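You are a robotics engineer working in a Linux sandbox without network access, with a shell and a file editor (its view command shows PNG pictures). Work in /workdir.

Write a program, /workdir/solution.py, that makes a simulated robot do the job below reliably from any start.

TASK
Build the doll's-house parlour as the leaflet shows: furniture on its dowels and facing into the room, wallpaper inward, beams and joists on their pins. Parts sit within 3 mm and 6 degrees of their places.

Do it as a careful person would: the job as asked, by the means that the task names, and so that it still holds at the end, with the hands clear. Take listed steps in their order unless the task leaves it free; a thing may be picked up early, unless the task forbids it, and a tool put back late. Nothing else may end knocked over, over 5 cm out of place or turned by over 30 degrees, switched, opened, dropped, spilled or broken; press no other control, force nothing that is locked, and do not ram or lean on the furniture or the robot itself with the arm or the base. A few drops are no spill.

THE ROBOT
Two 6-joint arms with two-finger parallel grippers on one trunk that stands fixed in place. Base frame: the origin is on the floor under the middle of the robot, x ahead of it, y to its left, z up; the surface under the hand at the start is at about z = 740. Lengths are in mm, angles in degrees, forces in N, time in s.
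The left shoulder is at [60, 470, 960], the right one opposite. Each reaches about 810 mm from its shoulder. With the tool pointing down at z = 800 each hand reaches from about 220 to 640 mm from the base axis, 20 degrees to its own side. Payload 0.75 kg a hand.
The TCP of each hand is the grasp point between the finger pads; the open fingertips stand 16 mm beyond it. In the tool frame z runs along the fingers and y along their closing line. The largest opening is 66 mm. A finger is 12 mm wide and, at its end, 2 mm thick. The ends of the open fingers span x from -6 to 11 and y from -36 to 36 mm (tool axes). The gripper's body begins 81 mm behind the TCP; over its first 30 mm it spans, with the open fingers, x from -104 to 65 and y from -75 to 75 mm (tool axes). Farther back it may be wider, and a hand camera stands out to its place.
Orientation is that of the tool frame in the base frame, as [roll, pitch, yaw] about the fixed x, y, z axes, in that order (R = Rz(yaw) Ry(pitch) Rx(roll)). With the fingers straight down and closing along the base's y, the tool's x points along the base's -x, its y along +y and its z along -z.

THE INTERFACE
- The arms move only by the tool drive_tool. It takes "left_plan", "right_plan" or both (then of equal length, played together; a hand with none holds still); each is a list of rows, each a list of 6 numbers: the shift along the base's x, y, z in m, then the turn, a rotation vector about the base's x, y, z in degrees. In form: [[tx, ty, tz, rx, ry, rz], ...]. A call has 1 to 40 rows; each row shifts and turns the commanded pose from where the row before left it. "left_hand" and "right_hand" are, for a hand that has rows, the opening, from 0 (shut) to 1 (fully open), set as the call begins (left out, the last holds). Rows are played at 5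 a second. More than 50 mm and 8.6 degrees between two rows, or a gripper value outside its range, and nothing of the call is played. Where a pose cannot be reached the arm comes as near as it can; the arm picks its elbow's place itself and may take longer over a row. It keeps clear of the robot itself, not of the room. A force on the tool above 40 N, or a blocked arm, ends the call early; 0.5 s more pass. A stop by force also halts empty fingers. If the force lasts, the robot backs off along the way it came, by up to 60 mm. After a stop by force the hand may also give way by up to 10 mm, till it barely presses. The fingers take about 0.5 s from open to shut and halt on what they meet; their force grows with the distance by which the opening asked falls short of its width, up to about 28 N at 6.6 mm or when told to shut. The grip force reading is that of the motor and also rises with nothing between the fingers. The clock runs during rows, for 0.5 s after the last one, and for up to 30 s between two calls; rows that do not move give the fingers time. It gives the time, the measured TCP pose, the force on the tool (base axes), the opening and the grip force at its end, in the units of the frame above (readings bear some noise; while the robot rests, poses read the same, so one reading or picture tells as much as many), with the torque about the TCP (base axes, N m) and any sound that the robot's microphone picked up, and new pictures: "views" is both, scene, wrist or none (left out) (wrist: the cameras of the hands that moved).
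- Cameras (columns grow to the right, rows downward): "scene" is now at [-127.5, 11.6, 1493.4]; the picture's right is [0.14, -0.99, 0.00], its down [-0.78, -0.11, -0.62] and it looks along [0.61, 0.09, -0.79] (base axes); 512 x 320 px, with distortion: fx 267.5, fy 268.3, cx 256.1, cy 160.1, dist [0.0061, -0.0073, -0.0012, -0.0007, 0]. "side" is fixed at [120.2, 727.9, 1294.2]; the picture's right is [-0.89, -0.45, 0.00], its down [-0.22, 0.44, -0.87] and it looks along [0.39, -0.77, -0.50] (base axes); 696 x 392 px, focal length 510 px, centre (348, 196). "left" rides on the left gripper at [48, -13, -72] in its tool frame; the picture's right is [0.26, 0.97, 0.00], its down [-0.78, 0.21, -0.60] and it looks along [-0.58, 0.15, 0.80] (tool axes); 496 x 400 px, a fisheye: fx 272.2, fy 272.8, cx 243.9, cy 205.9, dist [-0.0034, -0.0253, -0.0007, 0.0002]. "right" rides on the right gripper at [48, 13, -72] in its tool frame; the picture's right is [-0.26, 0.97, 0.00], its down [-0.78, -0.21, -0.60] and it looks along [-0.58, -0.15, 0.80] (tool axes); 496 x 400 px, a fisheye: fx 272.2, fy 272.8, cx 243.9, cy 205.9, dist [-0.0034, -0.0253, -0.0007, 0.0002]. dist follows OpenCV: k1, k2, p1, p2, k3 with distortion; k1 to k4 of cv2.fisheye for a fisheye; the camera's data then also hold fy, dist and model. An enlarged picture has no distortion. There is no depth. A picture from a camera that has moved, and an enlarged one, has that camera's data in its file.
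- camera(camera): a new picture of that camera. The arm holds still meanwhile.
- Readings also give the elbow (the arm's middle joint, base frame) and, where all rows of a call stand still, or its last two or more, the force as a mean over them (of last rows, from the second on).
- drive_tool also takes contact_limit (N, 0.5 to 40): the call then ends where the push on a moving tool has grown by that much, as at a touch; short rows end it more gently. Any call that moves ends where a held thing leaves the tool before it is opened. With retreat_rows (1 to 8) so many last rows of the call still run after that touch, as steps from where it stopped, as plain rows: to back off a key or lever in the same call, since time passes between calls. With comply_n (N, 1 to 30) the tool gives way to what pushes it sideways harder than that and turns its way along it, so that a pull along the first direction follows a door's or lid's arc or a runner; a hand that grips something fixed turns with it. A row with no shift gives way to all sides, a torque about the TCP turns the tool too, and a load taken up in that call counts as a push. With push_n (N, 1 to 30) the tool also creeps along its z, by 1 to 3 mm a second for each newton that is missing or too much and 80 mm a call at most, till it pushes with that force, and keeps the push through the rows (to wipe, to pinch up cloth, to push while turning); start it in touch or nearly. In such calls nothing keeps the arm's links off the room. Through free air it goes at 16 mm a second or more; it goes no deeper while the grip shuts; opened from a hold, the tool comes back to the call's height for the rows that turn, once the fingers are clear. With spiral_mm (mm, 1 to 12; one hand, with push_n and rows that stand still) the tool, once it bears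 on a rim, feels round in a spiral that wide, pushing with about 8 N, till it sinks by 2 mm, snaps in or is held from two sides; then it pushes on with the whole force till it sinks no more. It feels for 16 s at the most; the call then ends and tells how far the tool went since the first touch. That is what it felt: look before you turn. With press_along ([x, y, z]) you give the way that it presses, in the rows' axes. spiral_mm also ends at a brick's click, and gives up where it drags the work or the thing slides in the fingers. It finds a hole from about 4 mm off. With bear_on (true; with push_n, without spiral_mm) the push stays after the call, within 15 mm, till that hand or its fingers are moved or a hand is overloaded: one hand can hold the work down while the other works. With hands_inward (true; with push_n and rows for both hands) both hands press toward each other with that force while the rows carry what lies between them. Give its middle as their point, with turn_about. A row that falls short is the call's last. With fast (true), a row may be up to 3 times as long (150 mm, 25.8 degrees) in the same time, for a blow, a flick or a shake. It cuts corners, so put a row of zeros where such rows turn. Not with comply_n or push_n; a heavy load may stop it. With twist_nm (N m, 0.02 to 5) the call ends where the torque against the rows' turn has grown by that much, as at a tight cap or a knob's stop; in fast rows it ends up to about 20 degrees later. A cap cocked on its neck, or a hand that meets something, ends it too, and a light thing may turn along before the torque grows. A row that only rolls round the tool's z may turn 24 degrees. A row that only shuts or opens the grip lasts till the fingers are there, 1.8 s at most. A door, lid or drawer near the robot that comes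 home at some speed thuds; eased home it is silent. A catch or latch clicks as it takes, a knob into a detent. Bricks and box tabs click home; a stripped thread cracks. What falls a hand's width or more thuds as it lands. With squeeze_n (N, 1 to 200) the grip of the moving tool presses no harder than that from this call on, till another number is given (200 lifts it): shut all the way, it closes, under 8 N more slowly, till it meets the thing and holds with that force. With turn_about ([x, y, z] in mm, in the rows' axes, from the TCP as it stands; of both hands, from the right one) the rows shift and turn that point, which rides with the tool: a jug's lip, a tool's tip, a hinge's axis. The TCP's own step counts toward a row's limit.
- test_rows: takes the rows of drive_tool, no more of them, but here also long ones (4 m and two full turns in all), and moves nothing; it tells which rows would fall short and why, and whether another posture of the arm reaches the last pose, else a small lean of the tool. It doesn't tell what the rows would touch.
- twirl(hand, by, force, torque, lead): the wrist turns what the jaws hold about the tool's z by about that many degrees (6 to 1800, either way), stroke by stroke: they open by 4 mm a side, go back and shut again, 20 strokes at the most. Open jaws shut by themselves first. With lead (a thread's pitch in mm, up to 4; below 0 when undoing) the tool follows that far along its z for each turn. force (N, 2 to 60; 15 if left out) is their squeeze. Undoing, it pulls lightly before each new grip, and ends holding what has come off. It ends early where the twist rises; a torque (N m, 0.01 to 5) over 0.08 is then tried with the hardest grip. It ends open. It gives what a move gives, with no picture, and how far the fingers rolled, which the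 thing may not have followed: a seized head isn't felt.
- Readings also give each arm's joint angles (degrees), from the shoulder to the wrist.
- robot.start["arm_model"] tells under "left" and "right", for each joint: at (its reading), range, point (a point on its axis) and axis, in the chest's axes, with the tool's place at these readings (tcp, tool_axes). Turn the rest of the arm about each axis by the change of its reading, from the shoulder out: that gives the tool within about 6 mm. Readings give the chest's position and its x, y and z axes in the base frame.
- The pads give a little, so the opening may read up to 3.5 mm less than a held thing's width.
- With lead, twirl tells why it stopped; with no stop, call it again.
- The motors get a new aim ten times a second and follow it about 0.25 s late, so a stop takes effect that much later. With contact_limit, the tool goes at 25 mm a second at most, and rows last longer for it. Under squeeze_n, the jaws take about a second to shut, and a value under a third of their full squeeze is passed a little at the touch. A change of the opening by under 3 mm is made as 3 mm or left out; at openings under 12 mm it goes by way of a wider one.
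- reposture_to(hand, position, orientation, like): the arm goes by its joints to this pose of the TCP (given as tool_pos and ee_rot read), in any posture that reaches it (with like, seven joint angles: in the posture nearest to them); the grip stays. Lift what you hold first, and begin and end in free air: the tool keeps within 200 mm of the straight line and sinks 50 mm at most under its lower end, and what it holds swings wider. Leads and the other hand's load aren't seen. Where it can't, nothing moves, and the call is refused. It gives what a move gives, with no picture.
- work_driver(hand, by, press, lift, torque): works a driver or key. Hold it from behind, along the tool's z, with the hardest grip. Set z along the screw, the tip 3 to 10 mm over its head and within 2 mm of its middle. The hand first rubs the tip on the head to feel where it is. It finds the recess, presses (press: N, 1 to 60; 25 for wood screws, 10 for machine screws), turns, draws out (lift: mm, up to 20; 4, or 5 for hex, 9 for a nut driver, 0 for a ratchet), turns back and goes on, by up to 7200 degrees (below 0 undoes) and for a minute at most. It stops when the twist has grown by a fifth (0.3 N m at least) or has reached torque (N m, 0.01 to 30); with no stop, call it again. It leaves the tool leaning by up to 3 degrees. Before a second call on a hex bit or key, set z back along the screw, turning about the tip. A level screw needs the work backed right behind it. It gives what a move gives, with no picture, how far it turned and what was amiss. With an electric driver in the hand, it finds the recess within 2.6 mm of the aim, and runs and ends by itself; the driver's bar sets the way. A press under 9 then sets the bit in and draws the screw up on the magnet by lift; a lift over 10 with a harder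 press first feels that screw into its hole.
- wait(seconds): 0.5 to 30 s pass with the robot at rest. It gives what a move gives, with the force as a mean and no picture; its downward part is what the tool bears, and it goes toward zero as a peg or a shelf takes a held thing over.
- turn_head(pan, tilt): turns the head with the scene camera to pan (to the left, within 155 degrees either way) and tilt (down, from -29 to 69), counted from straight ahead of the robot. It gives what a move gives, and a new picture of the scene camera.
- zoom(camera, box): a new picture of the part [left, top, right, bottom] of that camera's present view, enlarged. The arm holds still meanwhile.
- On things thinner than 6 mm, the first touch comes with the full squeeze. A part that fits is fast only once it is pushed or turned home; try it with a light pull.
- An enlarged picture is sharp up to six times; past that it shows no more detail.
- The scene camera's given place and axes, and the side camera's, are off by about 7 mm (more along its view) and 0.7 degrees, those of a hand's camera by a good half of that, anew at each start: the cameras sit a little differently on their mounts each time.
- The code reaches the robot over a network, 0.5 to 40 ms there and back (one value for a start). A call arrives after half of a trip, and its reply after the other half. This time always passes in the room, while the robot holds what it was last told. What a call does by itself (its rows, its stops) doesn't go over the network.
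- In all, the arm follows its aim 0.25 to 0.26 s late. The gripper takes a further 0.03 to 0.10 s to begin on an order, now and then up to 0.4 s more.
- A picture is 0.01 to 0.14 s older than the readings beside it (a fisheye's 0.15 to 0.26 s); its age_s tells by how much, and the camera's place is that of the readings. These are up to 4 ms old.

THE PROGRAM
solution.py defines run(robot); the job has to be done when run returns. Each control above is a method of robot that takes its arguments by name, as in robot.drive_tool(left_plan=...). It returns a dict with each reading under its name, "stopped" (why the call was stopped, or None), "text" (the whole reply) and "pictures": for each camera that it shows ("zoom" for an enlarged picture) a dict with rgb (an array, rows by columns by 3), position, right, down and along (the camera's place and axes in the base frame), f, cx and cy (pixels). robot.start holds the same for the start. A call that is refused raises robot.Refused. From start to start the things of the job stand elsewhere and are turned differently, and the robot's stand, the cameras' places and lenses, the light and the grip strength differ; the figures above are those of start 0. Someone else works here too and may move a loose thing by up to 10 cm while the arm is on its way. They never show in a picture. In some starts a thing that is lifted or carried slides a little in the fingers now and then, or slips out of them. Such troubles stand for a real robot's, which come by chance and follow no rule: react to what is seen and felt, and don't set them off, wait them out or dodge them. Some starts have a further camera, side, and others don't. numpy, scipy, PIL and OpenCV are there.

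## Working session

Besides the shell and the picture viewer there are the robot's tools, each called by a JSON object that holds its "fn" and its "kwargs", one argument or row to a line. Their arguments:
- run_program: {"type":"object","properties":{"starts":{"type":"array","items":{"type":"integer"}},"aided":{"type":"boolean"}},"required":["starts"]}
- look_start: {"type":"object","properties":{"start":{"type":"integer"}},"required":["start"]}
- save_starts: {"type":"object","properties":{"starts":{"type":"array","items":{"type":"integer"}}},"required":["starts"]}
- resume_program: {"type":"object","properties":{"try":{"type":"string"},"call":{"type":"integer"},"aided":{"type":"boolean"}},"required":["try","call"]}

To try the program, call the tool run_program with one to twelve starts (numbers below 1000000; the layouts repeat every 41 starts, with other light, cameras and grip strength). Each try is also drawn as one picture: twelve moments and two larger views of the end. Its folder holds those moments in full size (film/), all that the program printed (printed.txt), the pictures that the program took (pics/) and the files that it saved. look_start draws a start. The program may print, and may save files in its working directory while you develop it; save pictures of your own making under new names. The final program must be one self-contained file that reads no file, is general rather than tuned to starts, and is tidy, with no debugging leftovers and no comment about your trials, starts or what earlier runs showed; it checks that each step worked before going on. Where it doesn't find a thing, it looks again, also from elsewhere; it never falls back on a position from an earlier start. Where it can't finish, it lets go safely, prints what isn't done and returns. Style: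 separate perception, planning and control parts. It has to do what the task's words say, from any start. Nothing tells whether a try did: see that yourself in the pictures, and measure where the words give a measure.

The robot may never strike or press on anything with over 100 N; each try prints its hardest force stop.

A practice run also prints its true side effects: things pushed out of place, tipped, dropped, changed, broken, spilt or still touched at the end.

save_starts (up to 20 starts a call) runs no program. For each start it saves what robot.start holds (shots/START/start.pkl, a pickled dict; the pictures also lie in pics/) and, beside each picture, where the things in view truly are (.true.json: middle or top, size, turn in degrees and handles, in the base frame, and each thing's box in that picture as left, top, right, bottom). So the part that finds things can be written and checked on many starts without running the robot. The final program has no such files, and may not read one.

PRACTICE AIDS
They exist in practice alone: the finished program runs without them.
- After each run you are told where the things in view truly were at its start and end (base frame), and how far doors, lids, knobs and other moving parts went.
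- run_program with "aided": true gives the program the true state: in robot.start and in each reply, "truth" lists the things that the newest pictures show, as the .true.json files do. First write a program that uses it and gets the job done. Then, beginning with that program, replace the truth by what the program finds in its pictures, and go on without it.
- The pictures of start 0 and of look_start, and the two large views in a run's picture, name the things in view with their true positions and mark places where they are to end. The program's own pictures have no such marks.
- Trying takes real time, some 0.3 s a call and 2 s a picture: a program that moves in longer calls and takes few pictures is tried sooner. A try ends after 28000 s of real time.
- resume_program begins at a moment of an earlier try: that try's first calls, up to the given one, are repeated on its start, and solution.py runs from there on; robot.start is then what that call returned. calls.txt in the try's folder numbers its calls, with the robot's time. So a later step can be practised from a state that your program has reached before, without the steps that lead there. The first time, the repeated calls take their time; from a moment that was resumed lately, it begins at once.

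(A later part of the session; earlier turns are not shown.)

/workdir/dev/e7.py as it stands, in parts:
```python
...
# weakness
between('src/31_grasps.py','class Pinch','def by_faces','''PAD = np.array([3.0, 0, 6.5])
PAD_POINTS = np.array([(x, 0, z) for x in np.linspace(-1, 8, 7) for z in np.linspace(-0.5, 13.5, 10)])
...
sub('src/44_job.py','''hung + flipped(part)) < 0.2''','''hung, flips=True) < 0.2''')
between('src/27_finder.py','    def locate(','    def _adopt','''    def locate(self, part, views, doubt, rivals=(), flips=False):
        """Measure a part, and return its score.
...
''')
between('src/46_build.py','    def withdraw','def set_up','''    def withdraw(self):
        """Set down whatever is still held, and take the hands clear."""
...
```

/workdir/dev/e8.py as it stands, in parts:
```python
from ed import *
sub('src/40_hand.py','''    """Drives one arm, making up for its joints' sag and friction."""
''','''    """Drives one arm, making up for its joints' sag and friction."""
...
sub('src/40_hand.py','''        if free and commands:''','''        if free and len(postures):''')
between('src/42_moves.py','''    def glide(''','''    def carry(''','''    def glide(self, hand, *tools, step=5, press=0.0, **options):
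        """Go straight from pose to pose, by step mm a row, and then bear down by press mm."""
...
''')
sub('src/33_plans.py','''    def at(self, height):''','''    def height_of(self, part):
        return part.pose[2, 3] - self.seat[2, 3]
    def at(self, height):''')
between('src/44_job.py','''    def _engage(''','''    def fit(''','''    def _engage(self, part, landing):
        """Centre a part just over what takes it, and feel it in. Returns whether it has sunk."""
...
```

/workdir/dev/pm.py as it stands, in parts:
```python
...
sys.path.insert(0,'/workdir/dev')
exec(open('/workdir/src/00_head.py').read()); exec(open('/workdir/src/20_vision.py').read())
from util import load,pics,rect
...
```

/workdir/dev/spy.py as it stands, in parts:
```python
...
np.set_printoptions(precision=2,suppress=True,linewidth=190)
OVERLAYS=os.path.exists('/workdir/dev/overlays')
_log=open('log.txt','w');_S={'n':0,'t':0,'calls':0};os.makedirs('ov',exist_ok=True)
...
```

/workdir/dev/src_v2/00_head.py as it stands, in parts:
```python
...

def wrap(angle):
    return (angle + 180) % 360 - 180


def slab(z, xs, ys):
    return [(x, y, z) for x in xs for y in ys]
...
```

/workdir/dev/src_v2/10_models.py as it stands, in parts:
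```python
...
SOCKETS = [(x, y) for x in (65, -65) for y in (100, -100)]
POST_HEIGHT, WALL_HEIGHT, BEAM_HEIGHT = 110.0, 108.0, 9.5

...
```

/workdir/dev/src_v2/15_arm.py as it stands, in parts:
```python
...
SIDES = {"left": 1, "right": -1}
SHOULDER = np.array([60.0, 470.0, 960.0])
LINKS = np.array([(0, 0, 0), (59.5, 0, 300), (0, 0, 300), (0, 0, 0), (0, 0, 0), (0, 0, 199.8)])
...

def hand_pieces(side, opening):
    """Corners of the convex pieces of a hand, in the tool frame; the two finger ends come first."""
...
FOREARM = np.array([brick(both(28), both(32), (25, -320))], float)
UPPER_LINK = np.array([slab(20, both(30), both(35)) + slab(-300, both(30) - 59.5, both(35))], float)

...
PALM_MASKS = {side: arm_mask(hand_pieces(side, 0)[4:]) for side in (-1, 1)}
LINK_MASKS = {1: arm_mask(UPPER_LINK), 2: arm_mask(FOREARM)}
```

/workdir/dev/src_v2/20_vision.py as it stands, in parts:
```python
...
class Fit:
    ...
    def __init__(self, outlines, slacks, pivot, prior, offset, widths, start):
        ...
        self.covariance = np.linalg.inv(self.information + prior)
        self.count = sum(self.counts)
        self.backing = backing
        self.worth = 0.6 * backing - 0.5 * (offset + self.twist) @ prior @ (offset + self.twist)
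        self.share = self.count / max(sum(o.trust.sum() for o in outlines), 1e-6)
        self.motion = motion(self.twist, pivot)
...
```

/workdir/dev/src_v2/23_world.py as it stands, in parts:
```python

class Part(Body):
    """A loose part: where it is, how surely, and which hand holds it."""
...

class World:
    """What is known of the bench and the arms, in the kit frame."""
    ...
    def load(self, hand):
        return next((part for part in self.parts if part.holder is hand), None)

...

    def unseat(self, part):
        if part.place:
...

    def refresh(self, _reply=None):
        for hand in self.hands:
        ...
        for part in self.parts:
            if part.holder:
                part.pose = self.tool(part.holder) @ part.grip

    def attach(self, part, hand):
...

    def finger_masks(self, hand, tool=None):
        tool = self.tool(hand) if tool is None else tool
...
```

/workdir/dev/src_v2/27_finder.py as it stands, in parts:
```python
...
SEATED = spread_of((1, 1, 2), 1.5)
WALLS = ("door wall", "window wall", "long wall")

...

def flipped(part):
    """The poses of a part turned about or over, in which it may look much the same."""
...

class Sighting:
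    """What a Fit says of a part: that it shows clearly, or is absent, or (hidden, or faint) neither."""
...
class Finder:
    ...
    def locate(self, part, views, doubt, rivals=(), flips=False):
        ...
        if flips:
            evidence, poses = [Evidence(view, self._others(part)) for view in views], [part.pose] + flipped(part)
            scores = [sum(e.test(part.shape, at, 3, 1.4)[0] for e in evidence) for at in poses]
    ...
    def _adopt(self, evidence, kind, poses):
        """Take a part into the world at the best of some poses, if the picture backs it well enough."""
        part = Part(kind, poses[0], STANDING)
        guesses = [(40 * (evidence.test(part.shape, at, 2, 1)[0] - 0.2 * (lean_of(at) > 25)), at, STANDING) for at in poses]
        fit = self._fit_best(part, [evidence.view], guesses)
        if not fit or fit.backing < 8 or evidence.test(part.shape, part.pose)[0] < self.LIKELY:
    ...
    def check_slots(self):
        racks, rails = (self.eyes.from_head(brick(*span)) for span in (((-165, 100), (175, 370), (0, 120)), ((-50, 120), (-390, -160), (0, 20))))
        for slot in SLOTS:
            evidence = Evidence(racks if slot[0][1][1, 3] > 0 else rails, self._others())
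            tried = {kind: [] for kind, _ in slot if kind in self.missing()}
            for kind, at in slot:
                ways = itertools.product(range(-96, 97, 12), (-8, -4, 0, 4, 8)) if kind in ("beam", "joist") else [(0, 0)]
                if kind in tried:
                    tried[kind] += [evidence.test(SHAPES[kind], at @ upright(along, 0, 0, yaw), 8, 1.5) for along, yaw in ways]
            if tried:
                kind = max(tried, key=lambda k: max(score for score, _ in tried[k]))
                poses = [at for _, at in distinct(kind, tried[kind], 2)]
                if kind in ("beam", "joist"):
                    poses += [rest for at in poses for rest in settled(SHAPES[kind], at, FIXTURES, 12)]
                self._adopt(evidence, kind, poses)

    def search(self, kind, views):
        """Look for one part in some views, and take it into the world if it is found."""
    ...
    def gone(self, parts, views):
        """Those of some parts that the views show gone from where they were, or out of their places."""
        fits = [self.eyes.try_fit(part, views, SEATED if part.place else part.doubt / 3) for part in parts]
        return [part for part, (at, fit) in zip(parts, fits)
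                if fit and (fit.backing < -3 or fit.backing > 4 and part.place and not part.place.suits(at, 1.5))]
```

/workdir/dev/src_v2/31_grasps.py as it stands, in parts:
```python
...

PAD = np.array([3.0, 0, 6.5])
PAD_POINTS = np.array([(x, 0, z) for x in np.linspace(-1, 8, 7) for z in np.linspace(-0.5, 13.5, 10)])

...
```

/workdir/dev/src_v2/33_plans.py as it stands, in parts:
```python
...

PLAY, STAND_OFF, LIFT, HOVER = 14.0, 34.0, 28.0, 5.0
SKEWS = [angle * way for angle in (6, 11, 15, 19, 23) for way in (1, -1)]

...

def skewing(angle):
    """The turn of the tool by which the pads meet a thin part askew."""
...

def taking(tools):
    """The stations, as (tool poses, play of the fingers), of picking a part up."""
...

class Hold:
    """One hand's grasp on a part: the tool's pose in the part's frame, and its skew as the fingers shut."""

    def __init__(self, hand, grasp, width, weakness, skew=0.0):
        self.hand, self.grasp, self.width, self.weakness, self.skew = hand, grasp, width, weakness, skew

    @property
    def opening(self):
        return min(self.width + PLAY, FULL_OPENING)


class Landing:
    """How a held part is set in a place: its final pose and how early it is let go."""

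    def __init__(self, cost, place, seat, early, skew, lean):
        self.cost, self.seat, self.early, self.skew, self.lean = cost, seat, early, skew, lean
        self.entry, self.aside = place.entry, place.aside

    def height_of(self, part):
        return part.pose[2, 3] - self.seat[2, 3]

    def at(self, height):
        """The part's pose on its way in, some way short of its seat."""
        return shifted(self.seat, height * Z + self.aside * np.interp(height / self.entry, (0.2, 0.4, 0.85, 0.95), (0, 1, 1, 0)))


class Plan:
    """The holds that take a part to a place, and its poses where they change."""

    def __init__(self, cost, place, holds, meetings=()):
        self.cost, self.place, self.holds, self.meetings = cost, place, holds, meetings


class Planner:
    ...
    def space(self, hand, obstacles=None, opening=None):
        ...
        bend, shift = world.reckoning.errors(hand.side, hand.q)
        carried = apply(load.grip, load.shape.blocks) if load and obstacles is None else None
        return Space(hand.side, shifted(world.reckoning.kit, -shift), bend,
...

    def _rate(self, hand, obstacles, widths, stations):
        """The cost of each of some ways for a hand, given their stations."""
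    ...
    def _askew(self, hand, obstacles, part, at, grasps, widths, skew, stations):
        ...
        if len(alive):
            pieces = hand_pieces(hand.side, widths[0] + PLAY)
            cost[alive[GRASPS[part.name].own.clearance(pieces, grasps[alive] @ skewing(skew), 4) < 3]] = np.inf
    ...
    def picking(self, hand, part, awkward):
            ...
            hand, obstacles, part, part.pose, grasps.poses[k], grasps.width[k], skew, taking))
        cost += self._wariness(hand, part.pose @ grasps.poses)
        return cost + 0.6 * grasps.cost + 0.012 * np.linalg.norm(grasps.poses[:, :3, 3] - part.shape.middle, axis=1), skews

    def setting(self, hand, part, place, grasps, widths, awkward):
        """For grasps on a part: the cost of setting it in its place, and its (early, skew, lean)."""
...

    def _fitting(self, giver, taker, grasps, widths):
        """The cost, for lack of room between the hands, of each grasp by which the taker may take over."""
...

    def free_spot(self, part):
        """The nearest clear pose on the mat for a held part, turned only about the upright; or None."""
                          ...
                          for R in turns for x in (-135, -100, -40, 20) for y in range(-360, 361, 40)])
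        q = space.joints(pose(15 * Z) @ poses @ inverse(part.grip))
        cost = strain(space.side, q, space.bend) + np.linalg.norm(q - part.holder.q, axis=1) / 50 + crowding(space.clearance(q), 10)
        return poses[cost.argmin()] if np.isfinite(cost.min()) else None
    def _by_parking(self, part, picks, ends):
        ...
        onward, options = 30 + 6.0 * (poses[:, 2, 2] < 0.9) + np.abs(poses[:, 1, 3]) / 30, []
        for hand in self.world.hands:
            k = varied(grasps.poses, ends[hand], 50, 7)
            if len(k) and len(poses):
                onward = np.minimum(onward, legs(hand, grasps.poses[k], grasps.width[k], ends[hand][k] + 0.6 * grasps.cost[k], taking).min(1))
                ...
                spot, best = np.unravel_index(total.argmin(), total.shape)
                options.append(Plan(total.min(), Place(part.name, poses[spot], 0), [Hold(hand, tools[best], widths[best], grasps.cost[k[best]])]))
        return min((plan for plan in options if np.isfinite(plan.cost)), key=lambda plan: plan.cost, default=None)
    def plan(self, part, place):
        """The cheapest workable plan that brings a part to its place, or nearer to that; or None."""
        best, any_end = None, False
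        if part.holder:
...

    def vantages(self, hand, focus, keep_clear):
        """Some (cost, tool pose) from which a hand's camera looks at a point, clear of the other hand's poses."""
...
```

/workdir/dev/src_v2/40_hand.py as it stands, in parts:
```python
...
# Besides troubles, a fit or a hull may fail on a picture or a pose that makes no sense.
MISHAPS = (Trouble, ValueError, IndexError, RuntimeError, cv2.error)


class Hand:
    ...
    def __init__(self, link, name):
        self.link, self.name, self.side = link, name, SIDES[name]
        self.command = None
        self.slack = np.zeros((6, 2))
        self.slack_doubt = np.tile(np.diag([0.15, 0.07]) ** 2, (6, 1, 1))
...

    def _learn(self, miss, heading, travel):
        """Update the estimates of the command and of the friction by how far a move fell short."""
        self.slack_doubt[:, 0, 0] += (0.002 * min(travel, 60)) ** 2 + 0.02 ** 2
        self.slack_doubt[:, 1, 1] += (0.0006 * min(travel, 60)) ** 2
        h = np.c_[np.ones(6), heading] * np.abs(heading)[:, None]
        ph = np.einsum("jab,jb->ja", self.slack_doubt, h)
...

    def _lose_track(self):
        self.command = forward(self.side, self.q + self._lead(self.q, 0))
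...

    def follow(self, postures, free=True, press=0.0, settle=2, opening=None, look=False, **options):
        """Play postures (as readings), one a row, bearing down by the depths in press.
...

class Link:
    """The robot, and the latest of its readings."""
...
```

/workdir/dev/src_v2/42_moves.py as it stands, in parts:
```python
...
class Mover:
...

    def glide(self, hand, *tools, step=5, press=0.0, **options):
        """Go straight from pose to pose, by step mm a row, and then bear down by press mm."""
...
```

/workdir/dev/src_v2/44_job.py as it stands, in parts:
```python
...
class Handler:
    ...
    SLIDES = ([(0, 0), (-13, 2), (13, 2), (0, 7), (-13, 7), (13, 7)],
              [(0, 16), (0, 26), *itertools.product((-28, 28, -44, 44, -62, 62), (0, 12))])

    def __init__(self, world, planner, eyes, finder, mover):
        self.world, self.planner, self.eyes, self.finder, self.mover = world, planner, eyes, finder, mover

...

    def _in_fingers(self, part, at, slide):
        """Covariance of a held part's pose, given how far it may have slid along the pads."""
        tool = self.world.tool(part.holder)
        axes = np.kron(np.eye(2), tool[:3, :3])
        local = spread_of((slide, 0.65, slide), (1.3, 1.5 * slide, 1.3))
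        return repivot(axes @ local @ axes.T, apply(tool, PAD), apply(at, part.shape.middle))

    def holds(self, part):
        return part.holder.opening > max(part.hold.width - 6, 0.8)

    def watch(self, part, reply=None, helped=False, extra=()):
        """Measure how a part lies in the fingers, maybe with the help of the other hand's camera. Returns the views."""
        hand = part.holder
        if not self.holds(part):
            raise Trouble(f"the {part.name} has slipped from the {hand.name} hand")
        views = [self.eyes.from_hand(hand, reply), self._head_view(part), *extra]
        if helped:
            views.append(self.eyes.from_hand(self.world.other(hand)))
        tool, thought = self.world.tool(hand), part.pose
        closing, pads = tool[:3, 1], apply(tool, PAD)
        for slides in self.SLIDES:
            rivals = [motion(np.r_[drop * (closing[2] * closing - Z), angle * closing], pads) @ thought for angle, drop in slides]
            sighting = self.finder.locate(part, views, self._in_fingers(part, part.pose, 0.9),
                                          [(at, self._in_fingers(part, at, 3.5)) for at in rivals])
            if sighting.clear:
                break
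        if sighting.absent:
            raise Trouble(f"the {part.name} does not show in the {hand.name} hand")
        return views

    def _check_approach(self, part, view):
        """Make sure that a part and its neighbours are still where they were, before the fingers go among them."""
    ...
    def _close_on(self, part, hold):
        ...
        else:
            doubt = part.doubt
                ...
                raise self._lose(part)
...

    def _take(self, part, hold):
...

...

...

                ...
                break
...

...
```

```bash
cd /workdir; cat > /tmp/e.py <<'E'
import sys;sys.path.insert(0,'/workdir/dev')
from ed import *
sub('src/00_head.py','''def wrap(angle):
    return (angle + 180) % 360 - 180


''','')
sub('src/10_models.py','POST_HEIGHT, WALL_HEIGHT, BEAM_HEIGHT = 110.0, 108.0, 9.5','POST_HEIGHT, BEAM_HEIGHT = 110.0, 9.5')
sub('src/15_arm.py','SHOULDER = np.array([60.0, 470.0, 960.0])','SHOULDER, HEAD = np.array([60.0, 470.0, 960.0]), np.array([-125.0, 0, 1490])')
sub('src/15_arm.py','''def hand_pieces(side, opening):''','''# The middle of the pads, in the tool frame, and how much wider than a part the fingers open.
PAD, PLAY = np.array([3.0, 0, 6.5]), 14.0


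def skewing(angle):
    """The turn of the tool by which the pads meet a thin part askew."""
    return motion(np.r_[0, 0, 0, angle * X], PAD)


def hand_pieces(side, opening):''')
sub('src/15_arm.py','''LINK_MASKS = {1: arm_mask(UPPER_LINK), 2: arm_mask(FOREARM)}''','''LINK_MASKS = {1: arm_mask(UPPER_LINK), 2: arm_mask([*FOREARM, brick(both(46), both(48), (-215, -345))])}''')
sub('src/15_arm.py','slab(20, both(30), both(35)) + slab(-300, both(30) - 59.5, both(35))','slab(25, both(38), both(44)) + slab(-300, both(38) - 59.5, both(44))')
sub('src/20_vision.py','''        self.count = sum(self.counts)
        self.backing = backing
''','''        self.count, self.backing, self.size = sum(self.counts), backing, sum(o.trust.sum() for o in outlines)
''')
sub('src/20_vision.py','self.share = self.count / max(sum(o.trust.sum() for o in outlines), 1e-6)','self.share = self.count / max(self.size, 1e-6)')
between('src/23_world.py','class Part(Body):','class World:','''class Hold:
    """One hand's grasp on a part: the tool's pose in the part's frame, and how far the hand is turned askew of that."""

    def __init__(self, hand, grasp, width, weakness, skew=0.0):
        self.hand, self.grasp, self.width, self.weakness, self.skew = hand, grasp, width, weakness, skew

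    @property
    def opening(self):
        return min(self.width + PLAY + 0.3 * abs(self.skew), FULL_OPENING)

    @property
    def gripping(self):
        return self.hand.opening > max(self.width - 6, 0.8)


class Part(Body):
    """A loose part: where it is, and its holds. A second hold is that of a helping hand."""

    def __init__(self, kind, at):
        super().__init__(kind, SHAPES[kind], at)
        self.holds, self.place = [], None

    @property
    def hold(self):
        return self.holds[0]

    @property
    def holder(self):
        return self.hold.hand if self.holds else None


''')
sub('src/23_world.py','if part.holder is hand), None)','if any(hold.hand is hand for hold in part.holds)), None)')
between('src/23_world.py','    def refresh(self','    def finger_masks','''    def held(self):
        return [part for part in self.parts if part.holds]

    def squared(self, hold):
        """The pose that a tool would have with its pads flat on what it holds."""
        return self.tool(hold.hand) @ skewing(-hold.skew)

    def refresh(self, _reply=None):
        for hand in self.hands:
            self.reckoning.arrive(hand.side, hand.q)
        for part in self.held():
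            part.pose = self.squared(part.hold) @ inverse(part.hold.grasp)
            pivot = apply(self.tool(part.holder), PAD)
            for helper in part.holds[1:]:
                meant, real = (unit(apply(tool, PAD) - pivot) for tool in (part.pose @ helper.grasp, self.tool(helper.hand)))
                part.pose = motion(np.r_[0, 0, 0, np.degrees(np.cross(meant, real))], pivot) @ part.pose

    def attach(self, part):
        """Let a part ride with the hands that hold it, from its present pose on."""
        for hold in part.holds:
            hold.grasp = inverse(part.pose) @ self.squared(hold)

''')
sub('src/31_grasps.py','PAD = np.array([3.0, 0, 6.5])\n','')

# finder
between('src/27_finder.py','def flipped(part):','class Sighting','''def flipped(shape, at):
    """The poses of a part turned over or about, in which it may look much the same."""
    return [at @ motion(np.r_[0, 0, 0, 180 * axis], shape.middle) for axis in (X, Y, Z)]


def rarity(at):
    """What speaks against a pose: parts mostly stand, sometimes lie, and seldom stand on their heads."""
    return 8 * (lean_of(at) > 25) + 30 * (lean_of(at) > 150)


''')
sub('src/27_finder.py','''        if part.holder:
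            self.world.attach(part, part.holder)
''','''        self.world.attach(part)
''')
sub('src/27_finder.py','[part.pose] + flipped(part)','[part.pose] + flipped(part.shape, part.pose)')
between('src/27_finder.py','        part = Part(kind, poses[0], STANDING)','        fit = self._fit_best(part, [evidence.view]','''        part = Part(kind, poses[0])
        poses = poses + [twin for at in poses if lean_of(at) > 150 for twin in flipped(part.shape, at)[:2]]
        guesses = [(40 * evidence.test(part.shape, at, 2, 1)[0] - rarity(at), at, STANDING) for at in poses]
''')
sub('src/27_finder.py','''        for slot in SLOTS:
            evidence = Evidence(racks if slot[0][1][1, 3] > 0 else rails, self._others())
            tried = {kind: [] for kind, _ in slot if kind in self.missing()}
            for kind, at in slot:
                ways = itertools.product(range(-96, 97, 12), (-8, -4, 0, 4, 8)) if kind in ("beam", "joist") else [(0, 0)]
                if kind in tried:
                    tried[kind] += [evidence.test(SHAPES[kind], at @ upright(along, 0, 0, yaw), 8, 1.5) for along, yaw in ways]
            if tried:
                kind = max(tried, key=lambda k: max(score for score, _ in tried[k]))
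                poses = [at for _, at in distinct(kind, tried[kind], 2)]
                if kind in ("beam", "joist"):
                    poses += [rest for at in poses for rest in settled(SHAPES[kind], at, FIXTURES, 12)]
                self._adopt(evidence, kind, poses)
''','''        for slot in SLOTS:
            tried = {kind: [] for kind, _ in slot if kind in self.missing()}
            if not tried or not self.world.vacant(slot[0][1]):
                continue
            evidence = Evidence(racks if slot[0][1][1, 3] > 0 else rails, self._others())
            for kind, at in slot:
                ways = itertools.product(range(-96, 97, 12), (-8, -4, 0, 4, 8)) if kind in TIMBERS else [(0, 0)]
                if kind in tried:
                    tried[kind] += [evidence.test(SHAPES[kind], at @ upright(along, 0, 0, yaw), 8, 1.5) for along, yaw in ways]
            kind = max(tried, key=lambda k: max(score for score, _ in tried[k]))
            poses = [at for _, at in distinct(kind, tried[kind], 2)]
            if kind in TIMBERS:
                poses += [rest for at in poses for rest in settled(SHAPES[kind], at, FIXTURES, 12)]
            self._adopt(evidence, kind, poses)
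''')
sub('src/27_finder.py','WALLS = ("door wall", "window wall", "long wall")','WALLS, TIMBERS = ("door wall", "window wall", "long wall"), ("beam", "joist")')
sub('src/23_world.py','''    def unseat(self, part):''','''    def vacant(self, slot):
        return all(np.linalg.norm(gap(slot, part.pose)[:3] * (1, 0.4, 1)) > 15 for part in self.parts)

    def unseat(self, part):''')
sub('src/27_finder.py','SEATED if part.place else part.doubt / 3)','SEATED if part.place else STANDING / 3)')
sub('src/27_finder.py','''                if fit and (fit.backing < -3 or fit.backing > 4 and part.place and not part.place.suits(at, 1.5))]''',
'''                if fit and fit.size > 18 and (fit.backing < -3 or fit.backing > 4 and part.place and not part.place.suits(at, 1.5))]''')

# plans
f='src/33_plans.py'
sub(f,'PLAY, STAND_OFF, LIFT, HOVER = 14.0, 34.0, 28.0, 5.0','STAND_OFF, LIFT, HOVER = 34.0, 28.0, 5.0')
sub(f,'(6, 11, 15, 19, 23)','(5, 10, 15, 20, 25)')
between(f,'def skewing(angle):','def taking','''def blindness(side, tools, head, foot):
    """A cost for tool poses at which a hand's camera looks away from the floor, the more if the hand hides a foot from the head."""
    blind = np.clip(1.1 + 2 * tools[:, 2, :3] @ (-0.58, 0.15 * side, 0.8), 0, 1)
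    off_sight = np.linalg.norm(np.cross(tools[:, :3, 3] - 110 * tools[:, :3, 2] - foot, unit(head - foot)), axis=1)
    return blind * (1 + 2.5 * np.clip((120 - off_sight) / 50, 0, 1))


''')
between(f,'class Hold:','class Plan:','''class Landing:
    """How a held part is set in a place: its final pose, how early it is let go, and whether that takes both hands."""

    def __init__(self, cost, place, seat, early, paired):
        self.cost, self.seat, self.early, self.paired = cost, seat, early, paired
        self.entry, self.aside = place.entry, place.aside

    def height_of(self, part):
        return part.pose[2, 3] - self.seat[2, 3]

    def at(self, height):
        """The part's pose on its way in, some way short of its seat."""
        steering = np.interp(height, self.entry * np.array([0.2, 0.4, 0.85, 0.95]), (0, 1, 1, 0))
        return shifted(self.seat, height * Z + steering * self.aside)


''')
sub(f,'carried = apply(load.grip, load.shape.blocks)','carried = apply(inverse(load.hold.grasp), load.shape.blocks)')
sub(f,'''    def _rate(self, hand, obstacles, widths, stations):''','''    def easing(self, hand, tool):
        """The skew, as an amount, that draws the wrist towards the robot far enough for an arm to reach a pose at ease."""
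        space, amounts = self.space(hand), np.arange(29)
        q = space.joints(np.array([tool @ skewing(-np.sign(tool[0, 1]) * amount) for amount in amounts]))
        return (strain(hand.side, q, space.bend) + amounts / 2.5).argmin()

    def _rate(self, hand, obstacles, widths, stations):''')
sub(f,'pieces = hand_pieces(hand.side, widths[0] + PLAY)','pieces = hand_pieces(hand.side, widths[0] + PLAY + 0.3 * abs(skew))')
sub(f,'''        cost += self._wariness(hand, part.pose @ grasps.poses)
''','''        tools = part.pose @ grasps.poses
        cost += self._wariness(hand, tools) + np.abs(skews * tools[:, 2, 0]) / 3
''')
between(f,'    def setting(self','    def _fitting','''    def setting(self, hand, part, place, grasps, widths):
        """For grasps on a part: the cost of setting it in its place, how early it is let go, and whether that takes both hands.

        A wall that is out of reach may be held askew: by one hand once the slots guide it, and
        before that by both hands, whose twists cancel.
        """
        obstacles, top, tools = self.obstacles([part]), place.entry + HOVER + 3, place.pose @ grasps
        skews = [0] + SKEWS * (place.kind == "long wall")

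        def rate(k, skew, stations):
            return self._askew(hand, obstacles, part, place.pose, grasps[k], widths[k], skew, stations)

        earlies = [((early > 0) * (2 + 2 * early / max(place.early, 1)), early)
                   for early in np.unique(place.early * np.array([0, 0.35, 0.65, 1]))]
        cost, how = self._cheapest(
            len(grasps), [(extra + abs(skew) / 5, (early, skew)) for extra, early in earlies for skew in skews],
            lambda k, way: rate(k, way[1], lambda at: leaving(at, way[0], top - 30 * (len(skews) > 1))))
        entering, skew = self._cheapest(
            len(grasps), [((skew != 0) * 9 + abs(skew) / 5, skew) for skew in skews],
            lambda k, skew: rate(k, skew, lambda at: [(pose(rise * Z) @ at, 0) for rise in (top + 3, max(top - 20, place.early))]))
        pads = (grasps @ np.r_[PAD, 1])[:, :3]
        levers = np.linalg.norm(np.cross(pads * (1, 1, 0), Z) * grasps[:, :3, 1], axis=1)
        cost = np.maximum(cost, entering) + 0.035 * levers + 0.008 * np.linalg.norm(pads - part.shape.middle, axis=1) + 0.02 * pads[:, 2]
        cost += blindness(hand.side, tools, apply(inverse(self.world.reckoning.kit), HEAD), place.pose[:3, 3])
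        return cost + 1.6 * self._wariness(hand, tools), how[:, 0], skew != 0

    def _finishing(self, hand, part, place):
        """The cost of each listed grasp for the last stage, with the part turned whichever way suits."""
        grasps = GRASPS[part.name]
        cost = self.setting(hand, part, place, grasps.poses, grasps.width)[0].reshape(-1, grasps.families)
        return np.tile(cost.min(0), len(cost)) + grasps.cost

    def landing(self, part, place):
        """How the hands that hold a part can set it in a place; or None."""
        turns = SYMMETRIES[part.name]
        cost, early, paired = np.max([self.setting(hold.hand, part, place, turns @ hold.grasp, np.full(len(turns), hold.width))
                                      for hold in part.holds], 0)
        best = cost.argmin()
        return Landing(cost[best], place, place.pose @ turns[best], early[best], paired[best]) if np.isfinite(cost[best]) else None

    def helping(self, part, place):
        """The hold by which the free hand best helps to set a part."""
        hand, grasps = self.world.other(part.holder), GRASPS[part.name]
        best = self._finishing(hand, part, place).argmin()
        return Hold(hand, grasps.poses[best], grasps.width[best], grasps.cost[best])

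    def way_out(self, part):
        """How far a part has to be lifted to come well clear of what it stands in."""
        rises = np.arange(0, 130, 4)
        clear = self.obstacles([part]).clearance(part.shape.blocks, np.array([shifted(part.pose, r * Z) for r in rises]), 3)
        rise = rises[np.argmax(clear > 1.5)]
        return rise + 8 * (rise > 0)

''')
sub(f,'@ inverse(part.grip))\n        cost = strain','@ part.hold.grasp)\n        cost = strain')
between(f,'        best, any_end = None, False','    def vantages','''        best, hands = None, self.world.hands
        if part.holder:
            part.hold.weakness = weakness_of(part.name, part.hold.grasp[None], part.hold.width)[0]
        ends = {hand: self._finishing(hand, part, place) for hand in hands}
        for awkward in (False, True) if part.name in WALLS and not part.holder else (False,):
            picks = {hand: self.picking(hand, part, awkward) for hand in hands if not part.holder}
            for cost, holds in self._chains(part, place, picks, ends)[:12]:
                meetings = [self.meeting(part, a, b) for a, b in zip(holds, holds[1:])]
                if all(at is not None for at in meetings):
                    best = Plan(cost, place, holds, meetings)
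                    break
            if best and best.cost < 15:
                return best
        parked = None if part.name in WALLS else self._by_parking(part, picks, ends)
        return min(filter(None, (best, parked)), key=lambda plan: plan.cost, default=None)

''')
sub(f,'[Hold(hand, tools[best], widths[best], grasps.cost[k[best]])]','[Hold(hand, tools[best], widths[best], grasps.cost[k[best]])]')

# hand
f='src/40_hand.py'
sub(f,'''        self.command = None
''','''        self.command, self.heading = None, np.zeros(6)
''')
between(f,'    def follow(self','class Link:','''    def rows_along(self, postures, press, settle):
        """Rows that play postures (as readings), one a row, bearing down by the depths in press."""
        if self.command is None:
            self.lose_track()
        commands, self.heading, anchor = [], np.zeros(6), self.q
        for index, q in enumerate(postures):
            ahead = postures[min(index + 2, len(postures) - 1)] - anchor
            self.heading = np.where(np.abs(ahead) > (0.02, 0.04, 0.04, 0.05, 0.05, 0.1), np.sign(ahead), self.heading)
            self.heading = np.where(np.abs(q - anchor) > 0.1, np.sign(q - anchor), self.heading)
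            anchor = np.where(self.heading * (q - anchor) > 0, q, anchor)
            commands.append(q + self._lead(q, self.heading))
        if not commands:
            return [STILL] * settle
        commands += [commands[-1]] * settle + [postures[-1] + self._lead(postures[-1], 0)]
        depths = np.pad(press + np.zeros(len(postures)), (0, settle + 1), "edge")
        return [row for q in commands + np.outer(depths, self._pressing(postures[-1])) for row in self._rows_to(forward(self.side, q))]

    def follow(self, postures, **options):
        return drive({self: postures}, **options)


def drive(ways, free=True, press=0.0, settle=2, opening=None, look=False, **options):
    """Lead one hand, or both together, along their postures. Free says that nothing is expected to touch."""
    starts, link = {hand: hand.q for hand in ways}, next(iter(ways)).link
    plans = {hand.name + "_plan": hand.rows_along(way, press, settle) for hand, way in ways.items()}
    count, free = max(map(len, plans.values())), free and not np.any(press)
    if opening is not None:
        options.update({hand.name + "_hand": float(np.clip(opening / FULL_OPENING, 0, 1)) for hand in ways})
    for chunk in np.array_split(np.arange(count), (count + 39) // 40):
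        rows = {key: [plan[k] if k < len(plan) else STILL for k in chunk] for key, plan in plans.items()}
        reply = link.call("drive_tool", views="wrist" if look and chunk[-1] == count - 1 else "none", **rows, **options)
        astray = [hand for hand in ways if reply["stopped"] or f"{hand.name} hand out of reach" in reply["text"]]
        for hand in astray:
            free = False
            hand.lose_track()
        if reply["stopped"]:
            raise Trouble(reply["stopped"])
        for hand in astray:
            if len(ways[hand]) and np.linalg.norm(gap(hand.read_tool, forward(hand.side, ways[hand][-1]))) > 8:
                raise Trouble(f"the {hand.name} arm fell short")
    for hand, way in ways.items():
        if free and len(way):
            hand.learn(starts[hand], way[-1])
    return reply


''')
sub(f,'''    def _learn(self, miss, heading, travel):
        """Update the estimates of the command and of the friction by how far a move fell short."""
''','''    def learn(self, start, goal):
        """Update the estimates of the command and of the friction by how far a move fell short."""
        miss, travel = (goal - self.q) * (np.abs(self.q - start) > 0.04), np.linalg.norm(self.q - start)
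''')
sub(f,'h = np.c_[np.ones(6), heading] * np.abs(heading)[:, None]','h = np.c_[np.ones(6), self.heading] * np.abs(self.heading)[:, None]')
sub(f,'def _lose_track','def lose_track')
sub(f,'MISHAPS = (Trouble, ValueError, IndexError, RuntimeError, cv2.error)\n','MISHAPS = (Trouble, ValueError, IndexError, ArithmeticError, RuntimeError, cv2.error)\nSTILL = [0.0] * 6\n')

f='src/42_moves.py'
between(f,'    def glide(self',None,'''    def _glide(self, goals, step=5, press=0.0, **options):
        ways = {hand: [self.world.tool(hand)] for hand in goals}
        for stops in zip(*goals.values()):
            legs = [(way, way[-1], stop) for way, stop in zip(ways.values(), stops)]
            count = 1 + int(max(np.linalg.norm(gap(start, stop) * (1, 1, 1, 2, 2, 2)) for _, start, stop in legs) / step)
            for way, start, stop in legs:
                way += [blend(start, stop, (k + 1) / count) for k in range(count)]
        depths = np.arange(press, 0, -2.5)[::-1]
        ways = {hand: self._readings(hand, way[1:] + way[-1:] * len(depths)) for hand, way in ways.items()}
        return drive(ways, press=np.pad(depths, (max(map(len, ways.values())) - len(depths), 0)), **options)

    def glide(self, hand, *tools, **options):
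        """Go straight from pose to pose, by step mm a row, and then bear down by press mm."""
        return self._glide({hand: tools}, **options)

    def carry(self, part, at, guided=0.0, **options):
        """Glide so that a held part comes to a pose.

        The hands go askew as their reach asks for, if both hold the part, or as it is guided over that many mm.
        """
        most = np.inf if len(part.holds) > 1 else guided // 4 * (part.name == "long wall")
        amount = most and min(most, max(self.planner.easing(hold.hand, at @ hold.grasp) for hold in part.holds))
        for hold in part.holds:
            hold.skew = -np.sign((at @ hold.grasp)[0, 1]) * amount
        return self._glide({hold.hand: [at @ hold.grasp @ skewing(hold.skew)] for hold in part.holds}, **options)

    def circle(self, part, at, radii):
        """Lead a held part twice round a pose, in a level spiral between two radii, and bear down meanwhile."""
        offsets = [radius * turn(45 * k * Z)[0] for k, radius in enumerate(np.linspace(*radii, 16))] + [0 * Z]
        drive({hold.hand: self._readings(hold.hand, [shifted(at, by) @ hold.grasp @ skewing(hold.skew) for by in offsets])
               for hold in part.holds}, press=5)

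    @staticmethod
    def open_to(hand, opening, look=False):
        return hand.follow([], opening=opening, settle=4, look=look)

    @staticmethod
    def release(holds):
        """Take the spring out of the arms, and open their fingers."""
        drive({hold.hand: [hold.hand.q] for hold in holds}, free=False, settle=0)
        drive({hold.hand: [] for hold in holds}, opening=max(max(h.opening - 7, h.hand.opening + 7) for h in holds), settle=4)
''')

f='src/44_job.py'
between(f,'    def _in_fingers','    def _check_approach','''    def _in_fingers(self, part, at, slide):
        """Covariance of a held part's pose, given how far it may have slid along the pads."""
        tool, twist = self.world.squared(part.hold), 1.3 + 0.15 * abs(part.hold.skew)
        axes = np.kron(np.eye(2), tool[:3, :3])
        local = spread_of((slide, 0.65, slide), (twist, 1.5 * slide, twist))
        return repivot(axes @ local @ axes.T, apply(tool, PAD), apply(at, part.shape.middle))

    def watch(self, part, reply=None, helped=False, extra=()):
        """Measure how a part lies in the fingers, maybe with the help of the other hand's camera. Returns the views."""
        hand = part.holder
        if not all(hold.gripping for hold in part.holds):
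            raise Trouble(f"the {part.name} has slipped from the fingers")
        views = [self.eyes.from_hand(hand, reply), self._head_view(part), *extra]
        if helped or len(part.holds) > 1:
            views.append(self.eyes.from_hand(self.world.other(hand), reply if len(part.holds) > 1 else None))
        tool, thought = self.world.squared(part.hold), part.pose
        closing, pads = tool[:3, 1], apply(tool, PAD)
        for slides in self.SLIDES:
            rivals = [motion(np.r_[drop * (closing[2] * closing - Z), angle * closing], pads) @ thought for angle, drop in slides]
            sighting = self.finder.locate(part, views, self._in_fingers(part, part.pose, 0.9),
                                          [(at, self._in_fingers(part, at, 3.5)) for at in rivals], slides is self.SLIDES[-1])
            if sighting.clear:
                break
        if sighting.absent:
            raise Trouble(f"the {part.name} does not show in the {hand.name} hand")
        return views

''')
sub(f,'doubt = part.doubt\n','doubt = STANDING\n')
between(f,'    def _take(self','    def _post_watcher','''    def _take(self, part, hold):
        """Shut the fingers on a part, and reckon that the pads square and centre it."""
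        self._close_on(part, hold)
        grip = inverse(self.world.tool(hold.hand)) @ part.pose
        square = motion(np.r_[0, 0, 0, np.degrees(np.cross(grip[:3, :3] @ hold.grasp[:3, 1], Y))], PAD) @ grip
        grip = shifted(square, -apply(square, apply(hold.grasp, PAD))[1] * Y)
        part.holds = [Hold(hold.hand, inverse(grip), hold.width, hold.weakness)]
        self.world.refresh()

    def pick(self, part, hold):
        """Take a part and lift it clear. A wall that is taken askew is led about its far edge as it comes square."""
        rise = max(self.planner.way_out(part), LIFT) + 0.5 * abs(hold.skew)
        self._take(part, hold)
        tool = self.world.tool(hold.hand)
        drift = 105 * (tool @ skewing(-hold.skew) - tool)[:3, 2]
        way = [shifted(tool, share * drift + up * Z) for share, up in ((0.4, 0), (0.65, 8), (1, rise - 14), (1, rise))]
        self.watch(part, self.mover.glide(hold.hand, *way[:-1], way[-1] @ pose(-4 * Z), step=4, free=False, look=True))

    def _step_back(self, hold):
        """Open the fingers of a hand that is no longer needed on a part, and draw them back."""
        self.mover.open_to(hold.hand, hold.opening - 4)
        self.mover.glide(hold.hand, self.world.tool(hold.hand) @ pose(-45 * Z), step=7)

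    def pass_over(self, part, hold, meeting):
        giver = part.hold
        self.mover.travel(giver.hand, meeting @ giver.grasp)
        self._take(part, hold)
        self._step_back(giver)
        self.watch(part, helped=True)

    def join(self, part, place):
        """Let the free hand take hold of a part too, short of its place."""
        self.mover.travel(part.holder, shifted(place.pose, self.STAGING) @ part.hold.grasp)
        helper = self.planner.helping(part, place)
        self._close_on(part, helper)
        part.holds.append(helper)
        self.world.attach(part)
        self.watch(part)

    def lift_out(self, part):
        """Raise a held part clear of whatever it is in."""
        start, rise = part.pose, self.planner.way_out(part)
        for left in np.arange(0, rise, 20)[::-1]:
            self.mover.carry(part, shifted(start, (rise - left) * Z), guided=max(left - 20, 0), free=False)

    def back_off(self, part):
        """Bring a held part into free air, and leave it to one hand."""
        self.lift_out(part)
        if len(part.holds) > 1:
            self.mover.carry(part, shifted(part.pose, 20 * Z))
            self.mover.carry(part, shifted(part.pose, self.STAGING[0] * X))
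            self._step_back(part.holds.pop())
        part.hold.skew = 0

    def _hover(self, part, place):
        """Bring a held part over its place, and see how it lies in the fingers. Returns its Landing and the views."""
        for _ in range(3):
            landing = self.planner.landing(part, place)
            if landing is None or landing.paired and len(part.holds) == 1:
                break
            hover = landing.at(place.entry + HOVER + 8)
            views = self.watch(part, self.mover.carry(part, hover, look=True) if len(part.holds) > 1 else
                               self.mover.travel(part.holder, hover @ part.hold.grasp, look=True))
            if difference(part.name, part.pose, hover) < 5:
                return landing, views
        raise Trouble(f"the {part.name} has shifted in the fingers")

    def _let_go(self, part, rest):
        """Open the fingers and draw them back. Returns what the hands then see."""
        self.mover.release(part.holds)
        tools = {hold.hand: self.world.tool(hold.hand) for hold in part.holds}
        part.holds, part.pose = [], rest
        return [self.eyes.from_hand(hand, self.mover.glide(
            hand, shifted(tool, Z) @ pose(-14 * Z), shifted(tool, 4 * Z) @ pose(-36 * Z), look=True)) for hand, tool in tools.items()]

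    def put_down(self, part, place):
        landing, _ = self._hover(part, place)
        self.mover.carry(part, landing.seat, step=4, press=3)
        if self.finder.locate(part, self._let_go(part, landing.seat) + [self._head_view(part)], STANDING).absent:
            raise self._lose(part)

    def lay_aside(self, part):
        """Stand a held wall in its rack again; or else lower a held part, turned as it is, onto a free spot of the mat."""
        for place in self.planner.rack_places(part)[:1]:
            with contextlib.suppress(Trouble):
                self.fit(part, place)
            self.world.unseat(part)
        rest = self.planner.free_spot(part) if part.holder else None
        if rest is not None:
            self.mover.travel(part.holder, shifted(rest, 15 * Z) @ part.hold.grasp)
            self.mover.carry(part, rest, step=4, press=2)
            self._let_go(part, rest)

''')
sub(f,'''              [(0, 16), (0, 26), *itertools.product((-28, 28, -44, 44, -62, 62), (0, 12))])
''','''              [(0, 16), (0, 26), *itertools.product((-28, 28, -44, 44, -62, 62), (0, 12))])
    # Where, from its place, a wall is taken by both hands.
    STAGING = np.array([-90, 0, 140])
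''')
sub(f,'landing.at(height) @ inverse(part.grip) @ pose(-back * Z)','landing.at(height) @ part.hold.grasp @ pose(-back * Z)')
between(f,'    def _lower(self','    def inspect','''    def _lower(self, part, landing):
        """Lower an engaged part by stages, and wriggle it where it sticks. Returns whether it is seen to be down."""
        mover, stalls = self.mover, 0
        feet = [(part.shape.low[0], 0, 0), (part.shape.high[0], 0, 0)]
        while stalls < 3:
            aim = max(landing.height_of(part) - 14, landing.early)
            limit, guided = aim + (5 if aim else 2), landing.entry - 4 - aim
            mover.carry(part, landing.at(aim), guided, free=False, press=0 if aim else 3 + 3 * stalls)
            if aim == landing.early or landing.height_of(part) > limit:
                self.watch(part, helped=True)
            if landing.height_of(part) > limit:
                stalls += 1
                mover.circle(part, landing.at(landing.height_of(part) - 1), (0.8, 3))
            elif aim == landing.early:
                goal = landing.at(landing.height_of(part))
                for _ in range(2):
                    if np.linalg.norm(gap(goal, part.pose)[:2]) > 1.5:
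                        mover.carry(part, goal, guided, free=False)
                return np.linalg.norm(apply(goal, feet) - apply(part.pose, feet), axis=1).max() < 5.5
        return False

    def fit(self, part, place):
        landing, views = self._hover(part, place)
        free = [hand for hand in self.world.hands if not self.world.load(hand)]
        if free:
            self._post_watcher(part, place, landing, views)
            self.watch(part, helped=True)
        for _ in range(4):
            if self._engage(part, landing) and self._lower(part, landing):
                break
            self.lift_out(part)
        else:
            self.planner.failures[part.holder].append(landing.seat @ part.hold.grasp)
            raise Trouble(f"the {part.name} does not go in")
        views = self._let_go(part, landing.seat) + [self.eyes.from_hand(hand) for hand in free] + [self._head_view(part)]
        hung = [(shifted(landing.seat, rise * Z), SEATED) for rise in np.arange(6, landing.early + 7, 6)]
        if self.finder.locate(part, views, SEATED, hung, flips=True).absent:
            raise self._lose(part)
        if not place.takes(part):
            raise Trouble(f"the {part.name} does not sit right")

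''')
sub(f,'''            else:
                return self.fit(part, place)
''','''            else:
                if self.planner.landing(part, place).paired:
                    self.join(part, place)
                return self.fit(part, place)
''')
sub('src/33_plans.py','''    def free_spot(self, part):''','''    def rack_places(self, part):
        """The empty slots of the rack in which the hand that holds a wall can stand it."""
        places = [Place(kind, at, 17.3) for slot in SLOTS for kind, at in slot if kind == part.name in WALLS and self.world.vacant(at)]
        return [place for place in places for landing in [self.landing(part, place)] if landing and not landing.paired]

    def free_spot(self, part):''')
sub('src/33_plans.py','skews = [0] + SKEWS * (place.kind == "long wall")','skews = [0] + SKEWS * bool(place.aside.any())')

f='src/46_build.py'
sub(f,'ATTEMPTS = 7','ATTEMPTS = 8')
between(f,'    def _seek(self):','    def _is_filled','''    def _make_way(self):
        for hand in self.world.hands:
            if not self.world.load(hand):
                self.mover.rest(hand)

    def _seek(self):
        """Look for the parts that are missing: with the head, the arms out of its way, and then with the hands."""
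        self._make_way()
        self.finder.check_slots()
        self.finder.find_missing(self.finder.overview())
        if self.finder.missing():
            self._seek_by_hand()

    def _seem_gone(self, parts):
        bands = [[part for part in parts if np.clip(round(part.middle[1] / 280), -1, 1) == band] for band in (-1, 0, 1)]
        return [part for group in bands if group for part in
                self.finder.gone(group, [self.eyes.from_head(np.vstack([apply(p.pose, p.shape.points) for p in group]))])]

    def _take_stock(self):
        """Forget the parts that the head sees gone, also with the arms out of its way. Those that were set get a closer look."""
        gone = self._seem_gone([part for part in self.world.parts if not part.holder])
        if gone:
            self._make_way()
        for part in self._seem_gone(gone):
            if not part.place or self.handler.inspect(part).absent:
                self.world.forget(part)
            elif not part.place.suits(part.pose, 1.3):
                self.world.unseat(part)
        return bool(gone)

''')
sub(f,'''            if not self.world.load(hand):
                self.mover.rest(hand)

    def _make_way''','''            self._make_way()

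    def _make_way''')
between(f,'        for hand in self.world.hands:\n            load = self.world.load(hand)','        self._take_stock()\n        if self.finder.missing():','''        for part in self.world.held():
            part.holds = [hold for hold in part.holds if hold.gripping]
            if part.holds:
                self.handler.back_off(part)
            else:
                self.world.forget(part)
        for hand in self.world.hands:
            if not self.world.load(hand) and not self.mover.resting(hand):
                self.mover.open_to(hand, min(hand.opening + 10, FULL_OPENING))
                self.mover.rest(hand)
''')
sub(f,'''                elif self._take_stock():
                    self._seek()''','''                elif self._take_stock() and self.finder.missing():
                    self._seek()''')
sub(f,'''    def _fill(self, place, step):
        """One try at a place."""
''','''    def _fill(self, place, step, afresh):
        """One try at a place. A part in the hand is laid aside if it is the wrong one, or to begin afresh."""
        for part in self.world.held():
            if afresh or part.name != place.kind:
                self.handler.lay_aside(part)
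                self._recover()
''')
sub(f,'self._fill(place, step)\n','self._fill(place, step, tries[place] % 4 == 0)\n')
between(f,'        for hand in self.world.hands:\n            with contextlib.suppress(*MISHAPS):\n                if self.world.load','def set_up','''        for part in self.world.held():
            with contextlib.suppress(*MISHAPS):
                self.handler.lay_aside(part)
        for hand in self.world.hands:
            with contextlib.suppress(*MISHAPS):
                self.mover.rest(hand)


''')
E
python3 /tmp/e.py && ./build.sh && python3 dev/chk.py; grep -n "\.grip\b\|\.doubt\b" src/*.py | grep -v "view\|reckoning"
```

```text
undefined set()
unused ['_', '_reply', 'force']
src/20_vision.py:21:        self.doubt, self.masks, self.tint = np.zeros((6, 6)), [], np.zeros(3)
src/20_vision.py:26:        slack = repivot(self.doubt, self.pose[:3, 3], pivot) + spread_of(0.08 + 0.1 * np.linalg.norm(line) / self.focal[0], 0.12)
src/22_reckon.py:76:        prior = self.doubt(side, q, pivot)
```

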